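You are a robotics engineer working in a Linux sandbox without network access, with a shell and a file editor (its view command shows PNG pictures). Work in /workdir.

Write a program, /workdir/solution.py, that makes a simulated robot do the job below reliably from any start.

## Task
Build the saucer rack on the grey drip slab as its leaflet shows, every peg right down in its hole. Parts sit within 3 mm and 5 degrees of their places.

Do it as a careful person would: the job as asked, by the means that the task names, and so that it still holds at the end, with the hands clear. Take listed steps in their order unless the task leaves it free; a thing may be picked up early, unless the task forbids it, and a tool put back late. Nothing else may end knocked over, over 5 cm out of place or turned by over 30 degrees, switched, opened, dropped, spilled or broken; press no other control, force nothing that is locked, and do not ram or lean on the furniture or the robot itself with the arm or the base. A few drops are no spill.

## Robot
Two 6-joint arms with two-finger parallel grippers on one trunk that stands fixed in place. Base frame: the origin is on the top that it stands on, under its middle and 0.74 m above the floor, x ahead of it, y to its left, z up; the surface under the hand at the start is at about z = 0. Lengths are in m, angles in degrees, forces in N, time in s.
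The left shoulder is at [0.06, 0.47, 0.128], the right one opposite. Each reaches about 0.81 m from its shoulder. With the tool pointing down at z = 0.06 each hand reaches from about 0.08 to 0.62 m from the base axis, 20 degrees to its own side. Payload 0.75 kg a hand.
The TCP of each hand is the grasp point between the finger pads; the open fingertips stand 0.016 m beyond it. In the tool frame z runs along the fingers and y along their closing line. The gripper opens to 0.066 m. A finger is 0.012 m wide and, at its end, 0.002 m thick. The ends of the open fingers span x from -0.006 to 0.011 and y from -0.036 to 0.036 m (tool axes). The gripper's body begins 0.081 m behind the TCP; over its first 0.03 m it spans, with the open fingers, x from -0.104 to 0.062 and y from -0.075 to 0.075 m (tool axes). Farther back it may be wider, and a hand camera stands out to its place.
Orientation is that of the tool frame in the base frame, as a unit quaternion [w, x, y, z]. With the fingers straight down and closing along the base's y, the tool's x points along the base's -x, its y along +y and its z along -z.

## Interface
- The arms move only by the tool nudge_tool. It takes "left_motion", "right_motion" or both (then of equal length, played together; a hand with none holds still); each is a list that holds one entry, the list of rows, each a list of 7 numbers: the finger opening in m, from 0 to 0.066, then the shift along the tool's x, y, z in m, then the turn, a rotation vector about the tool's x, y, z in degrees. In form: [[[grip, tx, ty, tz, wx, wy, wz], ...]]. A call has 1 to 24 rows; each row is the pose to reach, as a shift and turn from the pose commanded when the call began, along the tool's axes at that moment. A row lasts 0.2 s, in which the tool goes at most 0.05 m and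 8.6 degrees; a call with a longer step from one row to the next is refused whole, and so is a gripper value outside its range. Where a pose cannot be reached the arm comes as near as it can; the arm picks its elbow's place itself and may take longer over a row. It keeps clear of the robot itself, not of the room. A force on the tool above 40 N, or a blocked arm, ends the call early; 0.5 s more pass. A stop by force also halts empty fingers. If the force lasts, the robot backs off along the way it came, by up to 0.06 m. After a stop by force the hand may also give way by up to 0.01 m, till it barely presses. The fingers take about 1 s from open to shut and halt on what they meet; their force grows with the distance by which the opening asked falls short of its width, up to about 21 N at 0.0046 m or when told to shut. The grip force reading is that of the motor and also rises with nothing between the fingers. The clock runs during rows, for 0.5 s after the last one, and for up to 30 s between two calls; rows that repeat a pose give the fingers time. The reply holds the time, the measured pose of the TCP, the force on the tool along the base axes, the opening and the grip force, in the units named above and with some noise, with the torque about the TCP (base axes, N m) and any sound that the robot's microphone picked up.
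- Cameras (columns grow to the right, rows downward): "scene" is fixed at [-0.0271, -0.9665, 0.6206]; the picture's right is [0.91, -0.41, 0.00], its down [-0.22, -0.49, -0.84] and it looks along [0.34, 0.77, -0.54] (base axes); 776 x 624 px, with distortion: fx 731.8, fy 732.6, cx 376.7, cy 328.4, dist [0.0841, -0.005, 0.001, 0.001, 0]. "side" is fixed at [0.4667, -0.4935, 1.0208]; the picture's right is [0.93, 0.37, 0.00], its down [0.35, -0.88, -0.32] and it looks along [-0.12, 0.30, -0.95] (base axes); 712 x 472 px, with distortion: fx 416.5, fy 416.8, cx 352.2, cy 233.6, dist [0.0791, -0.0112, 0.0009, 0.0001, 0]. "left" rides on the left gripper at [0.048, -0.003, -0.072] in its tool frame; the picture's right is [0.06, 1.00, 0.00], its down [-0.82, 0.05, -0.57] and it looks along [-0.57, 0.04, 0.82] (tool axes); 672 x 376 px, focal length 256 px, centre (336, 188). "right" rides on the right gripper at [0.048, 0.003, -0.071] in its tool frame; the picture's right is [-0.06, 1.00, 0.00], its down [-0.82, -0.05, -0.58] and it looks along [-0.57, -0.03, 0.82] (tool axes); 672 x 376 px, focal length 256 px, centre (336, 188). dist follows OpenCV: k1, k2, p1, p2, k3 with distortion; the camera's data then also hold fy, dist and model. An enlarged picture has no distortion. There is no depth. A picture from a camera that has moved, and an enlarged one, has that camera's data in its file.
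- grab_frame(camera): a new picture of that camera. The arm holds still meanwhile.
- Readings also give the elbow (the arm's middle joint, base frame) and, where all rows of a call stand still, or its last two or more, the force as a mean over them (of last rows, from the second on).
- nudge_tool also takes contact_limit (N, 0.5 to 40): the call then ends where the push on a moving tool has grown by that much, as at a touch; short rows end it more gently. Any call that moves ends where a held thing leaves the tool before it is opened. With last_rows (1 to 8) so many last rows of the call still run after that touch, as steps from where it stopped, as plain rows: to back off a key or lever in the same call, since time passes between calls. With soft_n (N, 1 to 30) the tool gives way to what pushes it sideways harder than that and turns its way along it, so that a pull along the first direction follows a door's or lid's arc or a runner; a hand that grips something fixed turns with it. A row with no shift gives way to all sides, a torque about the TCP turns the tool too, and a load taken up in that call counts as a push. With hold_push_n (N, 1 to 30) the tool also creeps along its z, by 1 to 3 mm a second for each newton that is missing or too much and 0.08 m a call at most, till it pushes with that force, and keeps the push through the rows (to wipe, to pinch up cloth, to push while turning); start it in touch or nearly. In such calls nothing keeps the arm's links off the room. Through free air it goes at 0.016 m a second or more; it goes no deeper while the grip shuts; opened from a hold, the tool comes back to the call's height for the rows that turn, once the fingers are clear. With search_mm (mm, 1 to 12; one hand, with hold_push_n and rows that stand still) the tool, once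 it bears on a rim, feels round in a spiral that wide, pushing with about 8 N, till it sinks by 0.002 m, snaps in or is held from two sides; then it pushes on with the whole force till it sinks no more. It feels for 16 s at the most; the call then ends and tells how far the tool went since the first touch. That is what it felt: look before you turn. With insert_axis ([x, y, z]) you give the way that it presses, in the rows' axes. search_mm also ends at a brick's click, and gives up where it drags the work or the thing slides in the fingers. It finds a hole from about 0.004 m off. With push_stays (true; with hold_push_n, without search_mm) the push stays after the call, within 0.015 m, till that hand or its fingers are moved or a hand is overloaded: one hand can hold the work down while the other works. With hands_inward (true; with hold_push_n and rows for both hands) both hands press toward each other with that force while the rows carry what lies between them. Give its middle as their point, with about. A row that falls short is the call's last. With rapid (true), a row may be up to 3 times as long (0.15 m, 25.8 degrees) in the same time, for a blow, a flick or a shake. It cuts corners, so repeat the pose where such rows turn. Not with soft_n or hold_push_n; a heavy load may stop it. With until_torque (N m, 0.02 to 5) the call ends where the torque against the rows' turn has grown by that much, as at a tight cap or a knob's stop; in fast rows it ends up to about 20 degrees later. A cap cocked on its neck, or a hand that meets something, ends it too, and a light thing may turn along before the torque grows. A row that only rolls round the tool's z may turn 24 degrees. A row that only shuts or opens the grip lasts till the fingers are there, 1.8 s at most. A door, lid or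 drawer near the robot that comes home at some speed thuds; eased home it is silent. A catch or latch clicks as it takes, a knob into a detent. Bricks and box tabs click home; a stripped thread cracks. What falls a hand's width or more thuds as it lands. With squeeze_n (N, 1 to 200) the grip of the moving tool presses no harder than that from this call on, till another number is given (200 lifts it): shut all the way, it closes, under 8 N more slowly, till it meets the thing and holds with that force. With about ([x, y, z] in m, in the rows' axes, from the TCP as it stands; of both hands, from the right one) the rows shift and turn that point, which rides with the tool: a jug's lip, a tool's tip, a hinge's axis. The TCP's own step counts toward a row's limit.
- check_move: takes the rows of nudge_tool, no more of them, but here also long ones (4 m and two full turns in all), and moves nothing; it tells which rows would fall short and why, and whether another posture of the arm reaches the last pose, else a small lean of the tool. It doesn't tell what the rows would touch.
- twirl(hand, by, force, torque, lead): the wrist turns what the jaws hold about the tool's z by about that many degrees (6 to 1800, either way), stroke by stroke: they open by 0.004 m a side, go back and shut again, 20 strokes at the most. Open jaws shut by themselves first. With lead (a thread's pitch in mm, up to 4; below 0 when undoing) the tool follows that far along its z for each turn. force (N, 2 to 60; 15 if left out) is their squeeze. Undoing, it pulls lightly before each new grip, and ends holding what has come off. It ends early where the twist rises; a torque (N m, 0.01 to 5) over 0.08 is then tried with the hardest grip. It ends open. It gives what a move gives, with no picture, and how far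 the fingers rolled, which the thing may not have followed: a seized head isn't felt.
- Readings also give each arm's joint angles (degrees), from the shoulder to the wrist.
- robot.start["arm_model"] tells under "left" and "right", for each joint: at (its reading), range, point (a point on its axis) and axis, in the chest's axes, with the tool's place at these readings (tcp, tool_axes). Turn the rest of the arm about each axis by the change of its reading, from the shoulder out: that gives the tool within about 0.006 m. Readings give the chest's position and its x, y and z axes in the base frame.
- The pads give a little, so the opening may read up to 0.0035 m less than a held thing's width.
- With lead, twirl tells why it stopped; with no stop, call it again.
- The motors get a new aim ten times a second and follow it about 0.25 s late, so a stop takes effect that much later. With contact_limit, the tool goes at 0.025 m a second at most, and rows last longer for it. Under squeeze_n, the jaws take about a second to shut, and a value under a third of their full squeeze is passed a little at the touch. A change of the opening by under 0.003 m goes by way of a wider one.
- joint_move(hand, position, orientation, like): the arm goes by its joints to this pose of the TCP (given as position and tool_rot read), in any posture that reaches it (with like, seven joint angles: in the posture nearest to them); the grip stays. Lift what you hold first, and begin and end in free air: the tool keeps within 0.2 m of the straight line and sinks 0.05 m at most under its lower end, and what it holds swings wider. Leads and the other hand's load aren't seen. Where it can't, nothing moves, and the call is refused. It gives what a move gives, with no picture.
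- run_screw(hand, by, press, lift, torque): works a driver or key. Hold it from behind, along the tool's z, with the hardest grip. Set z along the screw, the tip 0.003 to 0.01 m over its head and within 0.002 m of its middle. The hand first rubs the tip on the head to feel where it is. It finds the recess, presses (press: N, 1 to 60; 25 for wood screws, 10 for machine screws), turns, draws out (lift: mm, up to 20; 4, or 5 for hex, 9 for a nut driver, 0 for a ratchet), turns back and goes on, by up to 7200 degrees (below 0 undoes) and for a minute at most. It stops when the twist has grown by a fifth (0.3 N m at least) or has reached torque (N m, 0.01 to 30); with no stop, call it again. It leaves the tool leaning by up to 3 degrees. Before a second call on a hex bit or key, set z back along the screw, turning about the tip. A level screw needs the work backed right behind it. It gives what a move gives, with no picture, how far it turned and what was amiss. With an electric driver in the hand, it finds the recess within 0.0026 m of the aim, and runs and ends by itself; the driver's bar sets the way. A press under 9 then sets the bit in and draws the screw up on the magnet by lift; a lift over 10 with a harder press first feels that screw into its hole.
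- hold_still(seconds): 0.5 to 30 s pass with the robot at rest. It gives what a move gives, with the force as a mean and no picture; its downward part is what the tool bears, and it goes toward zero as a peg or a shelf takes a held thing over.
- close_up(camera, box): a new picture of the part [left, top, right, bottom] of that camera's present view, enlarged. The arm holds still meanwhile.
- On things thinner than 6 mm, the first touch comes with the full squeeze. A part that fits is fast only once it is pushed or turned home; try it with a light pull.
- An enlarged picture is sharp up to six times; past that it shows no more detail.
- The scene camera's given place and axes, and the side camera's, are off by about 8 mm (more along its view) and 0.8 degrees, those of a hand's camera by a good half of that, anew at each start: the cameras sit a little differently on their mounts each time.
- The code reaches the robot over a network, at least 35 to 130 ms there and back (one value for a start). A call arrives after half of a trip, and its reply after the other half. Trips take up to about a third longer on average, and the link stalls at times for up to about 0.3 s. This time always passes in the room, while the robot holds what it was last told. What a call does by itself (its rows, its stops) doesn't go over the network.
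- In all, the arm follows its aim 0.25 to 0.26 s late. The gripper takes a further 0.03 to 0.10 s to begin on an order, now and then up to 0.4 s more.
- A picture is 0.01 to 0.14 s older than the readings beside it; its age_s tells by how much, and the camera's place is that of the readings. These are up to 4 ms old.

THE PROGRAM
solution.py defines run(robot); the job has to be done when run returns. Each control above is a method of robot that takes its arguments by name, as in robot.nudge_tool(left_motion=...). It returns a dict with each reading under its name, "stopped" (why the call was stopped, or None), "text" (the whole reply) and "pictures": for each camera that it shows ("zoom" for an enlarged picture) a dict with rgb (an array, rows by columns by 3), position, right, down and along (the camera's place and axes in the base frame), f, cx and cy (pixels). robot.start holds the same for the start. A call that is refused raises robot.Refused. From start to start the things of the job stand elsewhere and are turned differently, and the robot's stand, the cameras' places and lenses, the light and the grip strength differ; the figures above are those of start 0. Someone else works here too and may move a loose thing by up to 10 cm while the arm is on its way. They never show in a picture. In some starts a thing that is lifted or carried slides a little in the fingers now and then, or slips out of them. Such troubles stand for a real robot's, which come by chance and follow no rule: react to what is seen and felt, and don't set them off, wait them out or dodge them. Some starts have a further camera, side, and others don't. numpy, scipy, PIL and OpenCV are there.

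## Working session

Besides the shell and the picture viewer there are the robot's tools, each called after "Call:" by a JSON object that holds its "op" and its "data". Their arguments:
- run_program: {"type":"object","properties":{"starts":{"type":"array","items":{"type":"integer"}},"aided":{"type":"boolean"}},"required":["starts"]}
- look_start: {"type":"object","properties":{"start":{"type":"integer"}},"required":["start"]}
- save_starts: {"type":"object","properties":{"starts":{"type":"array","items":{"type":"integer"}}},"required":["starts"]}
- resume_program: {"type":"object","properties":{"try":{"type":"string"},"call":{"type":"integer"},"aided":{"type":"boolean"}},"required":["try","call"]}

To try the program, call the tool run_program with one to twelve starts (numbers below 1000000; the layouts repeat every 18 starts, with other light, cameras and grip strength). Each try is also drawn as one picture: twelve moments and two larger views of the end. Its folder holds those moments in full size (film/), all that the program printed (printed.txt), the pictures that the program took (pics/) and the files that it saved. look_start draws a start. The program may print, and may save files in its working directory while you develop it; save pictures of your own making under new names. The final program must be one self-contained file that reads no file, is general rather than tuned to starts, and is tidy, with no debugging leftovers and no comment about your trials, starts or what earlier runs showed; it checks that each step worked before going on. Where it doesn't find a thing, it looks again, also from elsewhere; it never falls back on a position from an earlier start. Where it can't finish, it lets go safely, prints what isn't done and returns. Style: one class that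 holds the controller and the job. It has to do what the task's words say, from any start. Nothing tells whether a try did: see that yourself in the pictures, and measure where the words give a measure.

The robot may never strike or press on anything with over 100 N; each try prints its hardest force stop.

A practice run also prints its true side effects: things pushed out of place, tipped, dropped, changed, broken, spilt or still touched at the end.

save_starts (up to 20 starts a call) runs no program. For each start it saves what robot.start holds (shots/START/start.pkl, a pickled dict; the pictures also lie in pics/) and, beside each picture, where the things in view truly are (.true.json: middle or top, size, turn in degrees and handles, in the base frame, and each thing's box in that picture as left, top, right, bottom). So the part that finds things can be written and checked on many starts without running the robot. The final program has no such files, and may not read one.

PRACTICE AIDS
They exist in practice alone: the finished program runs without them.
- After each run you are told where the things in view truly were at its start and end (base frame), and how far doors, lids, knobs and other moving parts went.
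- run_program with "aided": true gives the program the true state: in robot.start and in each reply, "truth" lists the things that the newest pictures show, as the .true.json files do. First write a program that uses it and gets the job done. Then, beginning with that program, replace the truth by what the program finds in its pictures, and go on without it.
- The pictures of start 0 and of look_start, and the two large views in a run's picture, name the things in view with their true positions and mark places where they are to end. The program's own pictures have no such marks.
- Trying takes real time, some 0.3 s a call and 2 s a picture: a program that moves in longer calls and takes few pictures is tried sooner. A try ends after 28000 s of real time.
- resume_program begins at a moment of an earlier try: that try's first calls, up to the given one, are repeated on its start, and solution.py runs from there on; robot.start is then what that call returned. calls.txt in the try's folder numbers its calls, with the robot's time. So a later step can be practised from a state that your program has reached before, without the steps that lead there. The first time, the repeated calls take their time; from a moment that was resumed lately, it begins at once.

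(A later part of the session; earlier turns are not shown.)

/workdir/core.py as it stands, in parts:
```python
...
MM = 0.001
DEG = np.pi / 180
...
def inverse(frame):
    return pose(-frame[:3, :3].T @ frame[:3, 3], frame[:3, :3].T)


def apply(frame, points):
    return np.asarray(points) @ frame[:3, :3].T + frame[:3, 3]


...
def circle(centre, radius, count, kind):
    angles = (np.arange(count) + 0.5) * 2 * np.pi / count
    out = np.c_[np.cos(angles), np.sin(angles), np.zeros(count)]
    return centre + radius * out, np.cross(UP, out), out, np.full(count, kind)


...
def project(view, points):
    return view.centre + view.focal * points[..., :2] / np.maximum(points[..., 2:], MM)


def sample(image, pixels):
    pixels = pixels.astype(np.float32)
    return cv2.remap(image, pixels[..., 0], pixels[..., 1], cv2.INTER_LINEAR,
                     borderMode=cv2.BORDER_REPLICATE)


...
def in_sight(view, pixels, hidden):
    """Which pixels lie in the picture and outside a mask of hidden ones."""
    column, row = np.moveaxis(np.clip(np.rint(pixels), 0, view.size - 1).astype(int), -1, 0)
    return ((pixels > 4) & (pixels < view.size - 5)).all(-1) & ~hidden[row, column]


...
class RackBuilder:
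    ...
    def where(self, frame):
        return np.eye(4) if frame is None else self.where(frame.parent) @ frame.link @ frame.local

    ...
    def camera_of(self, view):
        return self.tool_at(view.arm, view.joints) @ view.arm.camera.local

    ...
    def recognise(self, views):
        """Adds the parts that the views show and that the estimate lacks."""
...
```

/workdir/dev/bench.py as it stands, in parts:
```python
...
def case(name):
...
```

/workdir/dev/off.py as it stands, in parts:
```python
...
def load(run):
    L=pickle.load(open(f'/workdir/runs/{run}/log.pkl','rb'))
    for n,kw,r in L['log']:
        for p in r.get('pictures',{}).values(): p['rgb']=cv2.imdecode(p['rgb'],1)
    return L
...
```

```bash
cd /workdir; grep -n "PICK right cup" runs/015_start131/trace.txt; tail -75 runs/015_start131/trace.txt | grep -vE "slip gain| try |plan " | cut -c1-170 | awk '!/look[0-9]+ +$/'; grep -h "end.* cup" runs/01[135]_*/trace.txt | cut -c14-
```

```text
908: 918.9 c559  PICK right cup#10 [290.0 -529.5 0.0] pitch 0 [0.0 0.0 62.0] yaw -15 cost 0.1 real 1280
965: 988.4 c596  PICK right cup#27 [297.4 -498.3 0.0] pitch 10 [0.0 0.0 62.0] yaw 0 cost 0.4 real 1347
 988.4 c596      look235  cup#27 0.85/96 d[-0.6 1.8 0.0]
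 988.4 c596      look236  cup#27 0.93/111 d[-0.6 1.8 -0.0]
 988.4 c596  PICK right cup#27 [297.4 -498.3 0.0] pitch 10 [0.0 0.0 62.0] yaw 0 cost 0.4 real 1347
1000.1 c597      travel right [297.4 -498.3 121.2] err [-2.2 2.2 -6.4] gap 65.6
1002.0 c599      go z106 err [-0.5 1.7 1.7] [0.5 -0.1 -0.1] F [0.5 -0.1 2.0] gap 65.6
1004.2 c601      go z73 err [-1.2 0.7 0.5] [-0.2 -0.1 0.3] F [1.2 -0.4 1.8] gap 65.6
1005.8 c602      go z73 err [0.8 1.7 -0.1] [0.1 0.0 0.1] F [-2.9 1.0 -1.1] gap 65.6
1007.4 c603      go z73 err [0.7 -0.4 0.9] [-0.2 -0.4 0.5] F [2.8 -0.8 0.3] gap 65.6
1009.1 c604      grip 0.0 gap 51.3 23.1
1011.3 c605      go z109 err [-1.3 0.4 -0.4] [-0.1 -0.0 -0.4] F [-0.7 -1.0 -2.3] gap 51.3
1011.3 c606      look240  HELD 0.98/332 d[0.5 -0.0 -0.0 -0.1 -0.2 -0.0] sd[0.2 0.1 0.2 0.1 0.1 0.7]
1011.3 c606  PLACE right cup slab#5 [292.5 -364.4 12.2]
1015.8 c607      travel right [293.0 -364.1 108.4] err [-2.5 -0.2 -1.3] gap 51.3
1015.8 c608      look241  HELD 0.97/335 d[-0.3 -0.1 0.1 -0.1 0.2 -0.0] sd[0.2 0.1 0.2 0.1 0.1 0.7]
1018.2 c609      go z108 err [1.5 0.5 0.6] [-0.1 0.2 -0.0] F [-2.9 -0.6 -1.6] gap 51.3
1018.2 c610      look242  HELD 0.98/331 d[0.2 0.0 -0.1 0.0 -0.1 0.0] sd[0.2 0.1 0.2 0.1 0.1 0.7]
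1020.7 c611      go z95 err [3.2 0.5 2.8] [-0.1 -0.3 0.0] F [0.4 -0.5 0.7] gap 51.3
1022.5 c612      go z95 err [1.9 0.6 0.1] [0.1 -0.3 -0.1] F [3.2 0.4 -0.4] gap 51.3
1024.1 c613      go z95 err [-0.3 -0.4 -0.5] [-0.1 0.1 0.1] F [1.7 2.2 -0.7] gap 51.3
1025.6 c614      go z95 err [0.3 -1.0 -0.5] [-0.1 0.1 0.1] F [1.1 0.5 -0.9] gap 51.3
1027.6 c615      PUSH z86 err [0.7 -0.7 1.6] [-0.1 0.1 0.0] F [1.2 -1.5 1.9] gap 51.3
1027.6 c616      look243  HELD 0.97/330 d[0.4 0.1 -0.2 0.1 -0.2 0.0] sd[0.2 0.1 0.2 0.1 0.1 0.7]
1030.0 c617      PUSH z84 err [0.9 -1.5 2.1] [-0.0 -0.5 0.1] F [0.1 -1.2 5.9] gap 51.3
1030.0 c618      look244  HELD 0.82/330 d[0.5 0.2 -0.1 0.2 -0.3 0.0] sd[0.2 0.1 0.2 0.1 0.1 0.7]
1030.0 c618    insert True [0.0 0.0] feet [2.0 -1.1 -1.0]
1032.4 c619      PUSH z87 err [0.4 -2.6 -0.7] [-0.2 -0.3 0.1] F [-0.5 -0.9 -1.2] gap 51.3
1034.0 c620      grip 0.066 gap 66.0 0.0
1035.9 c621      go z131 err [-0.7 -0.4 -1.5] [-0.2 0.1 0.1] F [-0.2 0.0 -2.1] gap 66.0
1035.9 c622      look245  cup#27 0.92/254 d[-0.8 -2.6 -0.4]
1035.9 c622  INSPECT real 1403
1037.8 c623      grip 0.066 gap 66.0 0.0
1041.2 c624      travel right [262.3 -248.4 220.0] err [-0.8 -2.5 0.0] gap 66.0
1045.9 c626      travel right [292.3 -188.4 220.0] err [0.8 -0.1 -0.4] gap 66.0
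1054.0 c629      travel right [292.3 -308.4 220.0] err [-0.1 1.5 1.7] gap 66.0
1054.0 c630      look247  slab#5 0.41/41 d[0.0 -0.1 0.0]
1054.0 c630      look248  slab#5 0.42/53 d[-0.0 0.1 0.0]
1054.0 c630  LET_GO real 1420
1054.0 c630  LET_GO real 1420
1060.6 c631      travel right [300.0 -399.5 270.0] err [-0.1 -0.1 -0.9] gap 66.0
1060.6 c631  PRINT The rack is built.
1060.6 c631  end 0 slab [0. 0. 0. 0. 0. 0.]
1060.6 c631  end 1 pins [ 0.  0. -0.  0.  0.  0.]
1060.6 c631  end 2 holder [-274.7  -16.3   -0.3   -0.1   -0.1   90.6]
1060.6 c631  end 3 rail [ -36.5  -40.3   12.2    0.1   -0.  -179.9]
1060.6 c631  end 4 bar [ 43.4  -0.1 111.2  -0.2   0.1  89.9]
1060.6 c631  end 5 tall peg [-116.6   39.3   11.7    0.1   -0.1   90. ]
1060.6 c631  end 6 tall peg [43.1 39.3 11.8  0.  -0.  90. ]
1060.6 c631  end 7 tall peg [-116.6  -40.4   11.9    0.1   -0.1   90. ]
1060.6 c631  end 8 tall peg [ 43.6 -40.2  12.    0.    0.   90. ]
1060.6 c631  end 9 short peg [-36.7  40.4  11.9   0.2  -0.3  90. ]
1060.6 c631  end 10 short peg [-36.1 -40.6  11.9   0.    0.3  90. ]
1060.6 c631  end 11 short peg [-76.7  40.1  11.9   0.1  -0.2  90. ]
1060.6 c631  end 12 short peg [ 3.8 39.9 11.7 -0.  -0.2 90. ]
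1060.6 c631  end 13 short peg [-76.1 -40.   12.1   0.1  -0.2  90. ]
1060.6 c631  end 14 short peg [  3.7 -40.   11.9  -0.1   0.2  90. ]
1060.6 c631  end 15 rail [ -36.5   40.2   11.6   -0.1    0.2 -179.8]
1060.6 c631  end 16 bar [-117.1   -0.2  111.7   -0.1    0.2   89.9]
1060.6 c631  end 17 cup [118.9   0.3  12.4   0.4  -0.3 120. ]
1060.6 c631  offsets [-0.19  0.22  0.06  0.91 -3.13 -0.5 ] band [0.12 0.24 0.29 0.27 0.17 0.38]
end 17 cup [116.6   0.3  12.4  -0.2  -0.1 135. ]
end 17 cup [117.2  -0.5  12.5  -0.2  -0.2 135. ]
end 5 cup [117.3  -0.9  12.2  -0.1   0.1 135. ]
end 5 cup [116.8  -0.3  12.3  -0.1  -0.1 150. ]
end 5 cup [117.1  -0.2  12.5  -0.2  -0.1 150. ]
end 5 cup [117.   -0.2  12.3  -0.    0.  135. ]
end 4 cup [209.1 157.4   0.1   0.4  -0.7  89.7]
end 4 cup [116.8  -0.4  12.4  -0.   -0.2 150. ]
end 5 cup [117.4   0.3  12.4  -0.3  -0.3 150. ]
end 5 cup [117.1   0.5  12.3  -0.1  -0.1 135. ]
end 5 cup [117.   -0.5  12.4  -0.2  -0.4 135. ]
end 4 cup [288.7 -11.6   0.1  -0.   -0.6  89.1]
end 5 cup [117.2   0.9  12.1  -0.2  -0.1 150. ]
end 5 cup [117.1   0.4  12.2  -0.1  -0.3  90. ]
end 5 cup [117.   -0.7  12.3   0.   -0.4 135. ]
end 17 cup [  76.  -128.4   80.4  179.2  -15.3    0.2]
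end 5 cup [117.   -0.5  12.3  -0.1  -0.1 135. ]
end 4 cup [117.7  -0.9  12.1  -0.1  -0.4 150. ]
end 17 cup [117.4   0.6  12.4  -0.2  -0.4 150. ]
end 4 cup [216.6 -43.2   0.1  -0.3  -0.4  90.2]
end 17 cup [118.9   0.3  12.4   0.4  -0.3 120. ]
end 17 cup [117.9   0.1  12.3  -0.1  -0.4 120. ]
end 17 cup [116.8   0.1  12.2  -0.2  -0.2 150. ]
end 17 cup [117.4   1.1  12.2  -0.3  -0.  150. ]
end 17 cup [117.    0.5  12.2  -0.2  -0.3 150. ]
```

```bash
cd /workdir; sed -n '660,1250p' runs/015_start137/trace.txt | grep -vE "slip gain| try |plan |travel" | cut -c1-170 | awk '!/look[0-9]+ +$/' | head -120
```

```text
 739.8 c457      look178  slab#5 0.33/30 d[-0.0 0.0 -0.0]; bar#24 0.36/28 d[0.0 0.6 -0.0]
 739.8 c457      look180  bar#24 0.25/44 d[-0.1 0.5 -0.0]
 739.8 c457      look181  bar#24 0.07/42 d[-0.1 0.6 -0.0]
 739.8 c457      look182  bar#24 0.00/15 d[-0.0 0.6 0.0]
 739.8 c457      look184  bar#24 0.21/19 d[-0.0 0.6 0.1]
 739.8 c457    FORGET bar#24 [435.4 -133.9 0.0]
 739.8 c457    NEW bar#25 in None [427.5 -133.4 8.9 75.3 59.0 59.0]
 739.8 c457      look178  slab#5 0.32/31 d[0.0 -0.0 0.1]
 739.8 c457  RELAY real 1021
 739.8 c457  IN_THE_WAY real 1024
 739.8 c457  LIFT_OUT real 1024
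 739.8 c457  PICK right bar#25 [427.4 -133.4 8.9] pitch 0 [0.0 -6.8 5.9] yaw 0 cost 6.1 real 1024
 767.9 c458      grip 0.0297 gap 29.4 0.1
 773.4 c460      look186  slab#5 0.16/25 d[0.3 -0.1 -0.2]
 775.6 c461      go z58 err [0.8 0.0 -1.5] [0.0 0.5 -0.2] F [-1.2 -2.2 0.8] gap 29.4
 775.6 c462      look187  slab#5 0.14/21 d[-0.1 -0.1 -0.1]; holder#7 0.00/15 d[0.1 -0.0 -0.1]
 778.1 c463      go z28 err [1.8 1.5 0.9] [0.1 0.1 0.0] F [0.9 -0.3 1.5] gap 29.4
 779.7 c464      go z28 err [0.2 -1.0 -4.6] [-0.3 0.0 0.2] F [3.7 3.9 -1.2] gap 29.4
 781.5 c465      go z28 err [-0.2 -0.8 -3.0] [-0.3 0.3 0.1] F [0.6 0.8 -1.9] gap 29.4
 783.1 c466      go z28 err [-1.2 -0.2 -1.2] [-0.1 0.3 -0.0] F [1.6 1.8 -0.2] gap 29.4
 784.8 c467      grip 0.0 gap 10.8 33.2
 787.0 c468      go z62 err [-0.4 -0.1 -1.9] [-0.0 0.1 -0.0] F [0.1 0.5 -2.6] gap 10.8
 787.0 c469      look188  HELD 1.00/61 d[-0.2 0.3 0.0 0.0 0.6 -0.2] sd[0.6 0.5 0.2 1.0 0.2 0.5]; slab#5 0.21/24 d[-0.1 0.2 -0.3]; holder#7 0.41/29 d[0.1 -0.0 -0.2]
 787.0 c469  PUT_ASIDE real 1062
 787.0 c469  LAY_DOWN real 1062
 794.5 c471      PUSH z25 err [-0.7 1.3 0.6] [0.3 0.3 0.0] F [0.1 0.0 1.4] gap 10.8
 796.2 c472      grip 0.0297 gap 29.8 0.2
 796.2 c472    FORGET bar#25 [418.6 -343.4 11.0]
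 798.6 c473      go z71 err [0.2 1.1 2.4] [0.4 -0.2 0.3] F [0.0 -0.7 -2.4] gap 29.8
 798.6 c473  SEARCH real 1075
 800.4 c474      grip 0.066 gap 65.8 0.1
 842.5 c496    CASE 3 11 ['bar']
 842.5 c496    NEW bar#26 in None [424.0 -334.0 0.0 0.0 0.0 0.0]
 842.5 c496      look189  bar#26 0.30/40 d[1.8 2.8 -0.0]
 842.5 c496      look190  bar#26 0.08/37 d[1.8 2.8 -0.0]
 842.5 c496      look193  bar#26 0.05/42 d[1.8 2.8 -0.0]
 842.5 c496      look194  bar#26 0.24/34 d[1.8 2.8 -0.0]
 842.5 c496      look195  bar#26 0.24/38 d[1.8 2.8 -0.0]
 842.5 c496      look196  bar#26 0.19/21 d[1.8 2.8 0.0]
 842.5 c496      look197  bar#26 0.29/42 d[1.8 2.8 -0.0]
 842.5 c496      look198  bar#26 0.36/14 d[1.8 2.9 -0.0]
 842.5 c496      look199  bar#26 0.28/40 d[1.8 2.8 -0.0]
 842.5 c496    FORGET bar#26 [425.7 -331.4 -0.0]
 842.5 c496    NEW bar#27 in None [420.5 -326.4 8.9 90.0 -0.4 -0.4]
 842.5 c496  RELAY real 1144
 842.5 c496  IN_THE_WAY real 1146
 842.5 c496  LIFT_OUT real 1147
 842.5 c496  PICK right bar#27 [420.5 -326.4 8.9] pitch 0 [15.0 -6.8 5.9] yaw 0 cost 6.3 real 1147
 871.5 c497      grip 0.0297 gap 29.8 0.1
 878.1 c500      go z58 err [-0.6 -0.1 -0.8] [-0.0 0.3 0.1] F [-2.9 -1.7 0.0] gap 29.8
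 880.4 c502      go z28 err [-1.8 1.0 0.5] [0.4 0.2 -0.0] F [1.0 0.0 0.7] gap 29.8
 882.0 c503      go z28 err [-1.2 -0.8 -0.5] [-0.2 0.2 0.0] F [-2.3 -1.2 -0.1] gap 29.8
 883.6 c504      go z28 err [-0.4 1.8 1.2] [0.3 0.3 -0.2] F [-3.4 -1.0 0.7] gap 29.8
 885.3 c505      go z28 err [0.7 0.9 0.0] [0.2 -0.3 -0.0] F [0.3 0.0 1.5] gap 29.8
 887.1 c506      grip 0.0 gap 10.8 32.9
 889.3 c507      go z63 err [-3.4 -1.4 -7.1] [-0.4 0.8 -0.0] F [0.0 0.4 -3.3] gap 10.8
 889.3 c508      look202  HELD 1.00/48 d[-0.2 0.5 -0.1 0.0 -0.0 -0.4] sd[0.5 0.6 0.2 1.0 0.2 0.7]
 889.3 c508  PUT_ASIDE real 1181
 889.3 c508  LAY_DOWN real 1181
 896.0 c510      PUSH z25 err [-0.1 0.2 1.9] [-0.1 -0.3 0.0] F [0.7 0.3 1.6] gap 10.8
 897.6 c511      grip 0.0297 gap 29.8 0.2
 897.6 c511    FORGET bar#27 [449.9 -344.0 10.8]
 900.1 c512      go z72 err [-1.5 1.9 -0.2] [0.6 0.4 0.5] F [-0.1 1.3 -2.5] gap 29.8
 900.1 c512  SEARCH real 1191
 902.1 c513      grip 0.066 gap 65.8 0.0
 944.4 c535    CASE 4 11 ['bar']
 944.4 c535      look206  slab#5 0.40/30 d[0.1 0.2 -0.1]
 944.4 c535    NEW bar#28 in None [454.0 -332.0 0.0 0.0 0.0 177.5]
 944.4 c535      look203  bar#28 0.20/40 d[-0.2 -0.4 0.0]
 944.4 c535      look204  bar#28 0.37/35 d[-0.2 -0.4 0.1]
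 944.4 c535      look206  slab#5 0.40/30 d[0.0 0.0 0.0]
 944.4 c535      look207  bar#28 0.26/42 d[-0.2 -0.4 0.1]
 944.4 c535      look208  bar#28 0.40/42 d[-0.2 -0.4 0.0]
 944.4 c535      look209  bar#28 0.09/44 d[-0.2 -0.4 0.0]
 944.4 c535      look210  bar#28 0.31/26 d[-0.2 -0.4 0.0]
 944.4 c535      look211  bar#28 0.07/42 d[-0.2 -0.4 0.0]
 944.4 c535      look212  bar#28 0.12/17 d[-0.2 -0.4 0.0]
 944.4 c535      look213  bar#28 0.21/38 d[-0.2 -0.4 0.0]
 944.4 c535    FORGET bar#28 [454.2 -331.7 0.0]
 944.4 c535    NEW bar#29 in None [451.4 -324.8 8.9 90.0 -0.7 -0.7]
 944.4 c535      look206  slab#5 0.40/30 d[-0.0 -0.0 -0.1]
 944.4 c535  RELAY real 1258
 944.4 c535  IN_THE_WAY real 1260
 944.4 c535  LIFT_OUT real 1260
 944.4 c535  PICK right bar#29 [451.4 -324.9 8.9] pitch 0 [-15.0 -6.8 5.9] yaw 0 cost 6.3 real 1260
 971.7 c536      grip 0.0297 gap 29.8 0.0
 978.5 c539      go z57 err [-4.4 1.0 -3.7] [-0.0 0.9 -0.0] F [-3.9 -0.5 1.0] gap 29.8
 980.8 c541      go z27 err [0.4 1.3 -0.2] [-0.0 0.1 0.2] F [0.6 0.1 1.7] gap 29.8
 982.4 c542      go z27 err [-0.9 0.9 -2.4] [-0.1 0.2 0.2] F [3.3 1.9 -1.3] gap 29.8
 984.0 c543      go z27 err [-0.6 1.0 -0.6] [-0.0 0.3 0.1] F [-0.4 -0.1 -2.3] gap 29.8
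 985.9 c544      grip 0.0 gap 10.8 33.3
 988.1 c545      go z62 err [0.4 -0.3 -1.2] [-0.1 0.2 0.2] F [0.0 1.5 -2.3] gap 10.8
 988.1 c546      look216  HELD 1.00/79 d[-0.8 0.1 -0.1 0.4 0.5 -1.1] sd[0.1 0.4 0.1 0.4 0.2 0.4]
 988.1 c546  PUT_ASIDE real 1290
 988.1 c546  LAY_DOWN real 1291
 995.1 c548      PUSH z25 err [0.3 0.3 0.3] [-0.2 0.2 -0.1] F [1.6 0.0 2.0] gap 10.8
 996.9 c549      grip 0.0297 gap 29.8 0.0
 996.9 c549    FORGET bar#29 [423.3 -312.8 9.2]
 999.4 c550      go z70 err [0.5 1.3 -0.2] [0.3 -0.2 0.4] F [-6.0 0.9 0.1] gap 29.8
 999.4 c550  SEARCH real 1301
1001.2 c551      grip 0.066 gap 65.8 0.0
1043.8 c573    CASE 5 11 ['bar']
1043.8 c573      look220  slab#5 0.39/31 d[-0.1 0.1 -0.1]
1043.8 c573    NEW bar#30 in None [418.0 -306.0 0.0 0.0 0.0 42.5]
1043.8 c573      look217  bar#30 0.43/37 d[-0.6 1.0 -0.0]
1043.8 c573      look218  bar#30 0.44/36 d[-0.5 1.0 0.0]
1043.8 c573      look220  slab#5 0.39/31 d[-0.0 0.0 -0.0]
1043.8 c573      look221  bar#30 0.02/42 d[-0.6 1.1 -0.0]
1043.8 c573      look222  bar#30 0.49/37 d[-0.6 1.0 -0.0]
1043.8 c573      look223  bar#30 0.03/40 d[-0.6 1.0 -0.0]
1043.8 c573      look224  bar#30 0.21/19 d[-0.6 1.1 -0.0]
1043.8 c573      look225  bar#30 0.12/25 d[-0.6 1.1 -0.0]
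1043.8 c573      look227  bar#30 0.47/40 d[-0.6 1.1 -0.0]
1043.8 c573    FORGET bar#30 [416.9 -305.6 0.0]
1043.8 c573    NEW bar#31 in None [411.3 -300.7 8.9 85.2 34.2 34.2]
1043.8 c573      look220  slab#5 0.39/31 d[0.0 -0.0 0.0]
1043.8 c573  RELAY real 1362
1043.8 c573  IN_THE_WAY real 1364
1043.8 c573  LIFT_OUT real 1365
1043.8 c573  PICK right bar#31 [411.2 -300.7 8.9] pitch -10 [0.0 -6.8 5.9] yaw 0 cost 6.4 real 1365
```

```bash
cd /workdir; for f in runs/01[135]_*/trace.txt; do awk '/PLACE right cup slab/{on=1;s=""} on&&/ go z/{pre=$0} on&&/PUSH/{p=$0} on&&/insert/{i=$0} on&&/grip 0.066/{on=0; sub(/.*err/,"",p); sub(/\] .*/,"]",p); sub(/.*feet/,"feet",i); s=i " release" p} /end.* cup/{sub(/.*cup/,""); print s, "end", $0}' $f; done; ls start0/pics; python3 -c "
import json;print(json.load(open('/workdir/shots/0/pics/'+[f for f in __import__('os').listdir('/workdir/shots/0/pics') if 'side' in f and 'true' in f][0])))" | cut -c1-2500
```

```text
feet [0.6 0.0 -0.6] release [0.7 0.0 -0.5] end  [116.6   0.3  12.4  -0.2  -0.1 135. ]
feet [0.7 -0.1 -0.5] release [-0.0 -0.7 0.3] end  [117.2  -0.5  12.5  -0.2  -0.2 135. ]
feet [1.0 -0.5 -0.7] release [-0.6 -0.8 0.1] end  [117.3  -0.9  12.2  -0.1   0.1 135. ]
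feet [-0.5 -0.3 -0.2] release [-0.2 -0.3 1.1] end  [116.8  -0.3  12.3  -0.1  -0.1 150. ]
feet [1.0 -1.1 -0.4] release [-0.1 0.0 0.2] end  [117.1  -0.2  12.5  -0.2  -0.1 150. ]
feet [0.2 -0.3 -0.5] release [0.5 -0.3 0.5] end  [117.   -0.2  12.3  -0.    0.  135. ]
 end  [209.1 157.4   0.1   0.4  -0.7  89.7]
feet [0.1 -0.3 -0.7] release [0.0 -0.2 -0.2] end  [116.8  -0.4  12.4  -0.   -0.2 150. ]
feet [0.6 -0.2 -0.6] release [0.8 -0.4 0.7] end  [117.4   0.3  12.4  -0.3  -0.3 150. ]
feet [1.4 -0.8 -0.6] release [0.8 -0.5 -0.1] end  [117.1   0.5  12.3  -0.1  -0.1 135. ]
feet [0.8 -0.2 -0.8] release [-0.2 -0.4 -0.2] end  [117.   -0.5  12.4  -0.2  -0.4 135. ]
 end  [288.7 -11.6   0.1  -0.   -0.6  89.1]
feet [1.4 -0.7 -0.5] release [1.1 -0.4 0.6] end  [117.2   0.9  12.1  -0.2  -0.1 150. ]
feet [1.3 -0.6 -0.5] release [0.4 -1.0 -0.3] end  [117.1   0.4  12.2  -0.1  -0.3  90. ]
feet [0.4 -0.1 -0.6] release [-0.4 -0.5 -0.3] end  [117.   -0.7  12.3   0.   -0.4 135. ]
 end  [  76.  -128.4   80.4  179.2  -15.3    0.2]
feet [0.3 -0.2 -0.4] release [0.3 -0.3 -0.4] end  [117.   -0.5  12.3  -0.1  -0.1 135. ]
feet [0.2 -0.3 -0.4] release [-0.8 -1.1 0.1] end  [117.7  -0.9  12.1  -0.1  -0.4 150. ]
feet [0.2 -0.2 -0.5] release [0.4 -0.8 0.1] end  [117.4   0.6  12.4  -0.2  -0.4 150. ]
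 end  [216.6 -43.2   0.1  -0.3  -0.4  90.2]
feet [2.0 -1.1 -1.0] release [0.4 -2.6 -0.7] end  [118.9   0.3  12.4   0.4  -0.3 120. ]
feet [1.2 0.0 -1.0] release [0.8 -1.0 -0.2] end  [117.9   0.1  12.3  -0.1  -0.4 120. ]
feet [0.3 -0.1 -0.5] release [0.4 -0.3 -0.2] end  [116.8   0.1  12.2  -0.2  -0.2 150. ]
feet [1.2 -0.9 -0.7] release [1.1 -0.7 -0.2] end  [117.4   1.1  12.2  -0.3  -0.  150. ]
feet [0.5 -0.5 -0.4] release [0.8 -0.3 0.4] end  [117.    0.5  12.2  -0.2  -0.3 150. ]
000_left.json
000_left.png
000_right.json
000_right.png
000_scene.json
000_scene.png
000_side.json
000_side.png
{'time_s': 0.0, 'things': [{'name': 'peg rail', 'centre': [0.382, -0.193, 0.009], 'size': [0.228, 0.022, 0.018], 'yaw': 85.0, 'tilt': 0, 'foot_top_z': [0.0, 0.018], 'box': [342, 207, 389, 289]}, {'name': 'peg rail', 'centre': [0.45, -0.235, 0.009], 'size': [0.228, 0.022, 0.018], 'yaw': 88.0, 'tilt': 0, 'foot_top_z': [0.0, 0.018], 'box': [363, 229, 407, 316]}, {'name': 'tall peg', 'centre': [0.34, 0.071, 0.062], 'size': [0.01, 0.01, 0.112], 'yaw': 102.0, 'tilt': 0, 'foot_top_z': [0.006, 0.118], 'box': [385, 132, 390, 155]}, {'name': 'tall peg', 'centre': [0.392, 0.037, 0.062], 'size': [0.01, 0.01, 0.112], 'yaw': 102.0, 'tilt': 0, 'foot_top_z': [0.006, 0.118], 'box': [398, 151, 406, 172]}, {'name': 'short peg', 'centre': [0.21, 0.044, 0.041], 'size': [0.01, 0.01, 0.07], 'yaw': 102.0, 'tilt': 0, 'foot_top_z': [0.006, 0.076], 'box': [336, 134, 340, 148]}, {'name': 'short peg', 'centre': [0.305, 0.019, 0.041], 'size': [0.01, 0.01, 0.07], 'yaw': 102.0, 'tilt': 0, 'foot_top_z': [0.006, 0.076], 'box': [366, 154, 370, 167]}, {'name': 'short peg', 'centre': [0.219, 0.001, 0.041], 'size': [0.01, 0.01, 0.07], 'yaw': 102.0, 'tilt': 0, 'foot_top_z': [0.006, 0.076], 'box': [332, 148, 337, 163]}, {'name':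 'short peg', 'centre': [0.296, 0.062, 0.041], 'size': [0.01, 0.01, 0.07], 'yaw': 102.0, 'tilt': 0, 'foot_top_z': [0.006, 0.076], 'box': [368, 139, 373, 153]}, {'name': 'short peg', 'centre': [0.349, 0.028, 0.041], 'size': [0.01, 0.01, 0.07], 'yaw': 102.0, 'tilt': 0, 'foot_top_z': [0.006, 0.076], 'box': [381, 156, 387, 170]}, {'name': 'short peg', 'centre': [0.383, 0.08, 0.041], 'size': [0.01, 0.01, 0.07], 'yaw': 102.0, 'tilt': 0, 'foot_top_z': [0.006, 0.076], 'box': [400, 143, 407, 157]}, {'name': 'tall peg', 'centre': [0.253, 0.053, 0.062], 'size': [0.01, 0.01, 0.112], 'yaw': 102.0, 'tilt': 0, 'foot_top_z': [0.006, 0.118], 'box': [352, 135, 356, 151]}, {'name': 'tall peg', 'centre': [0.262, 0.01, 0.062], 'size': [0.01, 0.01, 0.112], 'yaw': 102.0, 'tilt': 0, 'foot_top_z': [0.006, 0.118], 'box': [349, 143, 353, 161]}, {'name': 'handle bar', 'centre': [0.372, -0.426, 0.006], 'size': [0.108, 0.018, 0.012], 'yaw': 66.0, 'tilt': 0, 'foot_top_z': [0.0, 0.012], 'box': [308, 314, 346, 353]}, {'name': 'handle bar', 'centre': [0.498, -0.522, 0.006], 'size': [0.108, 0.018, 0.012], 'yaw': -20.0, 'tilt': 0, 'foot_top_z': [0.0, 0.012], 'box': [342, 375, 383, 417]}, {'name': 'teaspoon holder', 'centre': [0.153, -0.276, 0.04], 'size': [0.054, 0.054, 0.08], 'yaw': -16.0, 'tilt': 0, 'foot
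```

View /workdir/start0/pics/000_side.png

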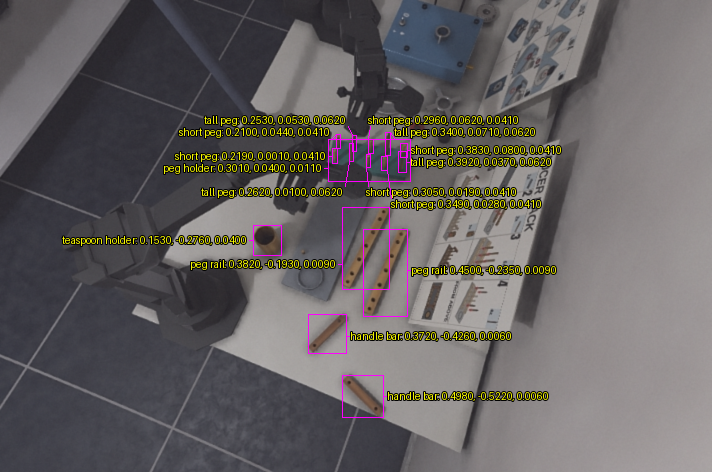

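```bash
cd /workdir/dev; cat > ring1.py <<'EOF'
from bench import *
ims=[]
for name in sys.argv[1:]:
    b,views,T,y0=case(name); b.recognise(views[:11]); S=b.where(b.slab)
    g=np.moveaxis(np.mgrid[70:166:0.25,-48:48:0.25,18:19],0,-1)[:,:,0]*MM; P=apply(S,g); row=[]
    vs=sorted(views[:11],key=lambda v:np.linalg.norm((b.camera_of(v)[:3,3]-apply(S,(0.117,0,0)))[:2]))
    for v in vs:
        px=project(v,apply(inverse(b.camera_of(v)),P))
        if in_sight(v,px,v.covered).mean()<0.85 or len(row)==3: continue
        im=sample(v.channels[...,2],px); m=np.median(im); im=np.clip(128+(im/m-1)*450,0,255).astype(np.uint8); im=cv2.cvtColor(im,cv2.COLOR_GRAY2BGR)
        for c,col in ((116,(0,0,255)),(118,(0,255,0))):
            for a in np.arange(0,360,15)*DEG:
                cv2.circle(im,(int(round((48+29*np.sin(a))*4)),int(round((c-70+29*np.cos(a))*4))),1,col,-1)
        print(name,apply(inverse(S),b.camera_of(v)[:3,3])); row.append(im)
    ims.append(np.hstack(row+[row[0]*0]*(3-len(row))))
cv2.imwrite('/tmp/m.png',np.vstack(ims))
EOF
OMP_NUM_THREADS=1 python3 ring1.py 015_start140:1 015_start141:1
```

```text
015_start140:1 [ 0.15 -0.06  0.36]
015_start140:1 [ 0.01 -0.09  0.38]
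015_start140:1 [ 0.02 -0.13  0.38]
015_start141:1 [ 0.15 -0.06  0.35]
015_start141:1 [ 0.01 -0.07  0.38]
015_start141:1 [ 0.01 -0.11  0.38]
```

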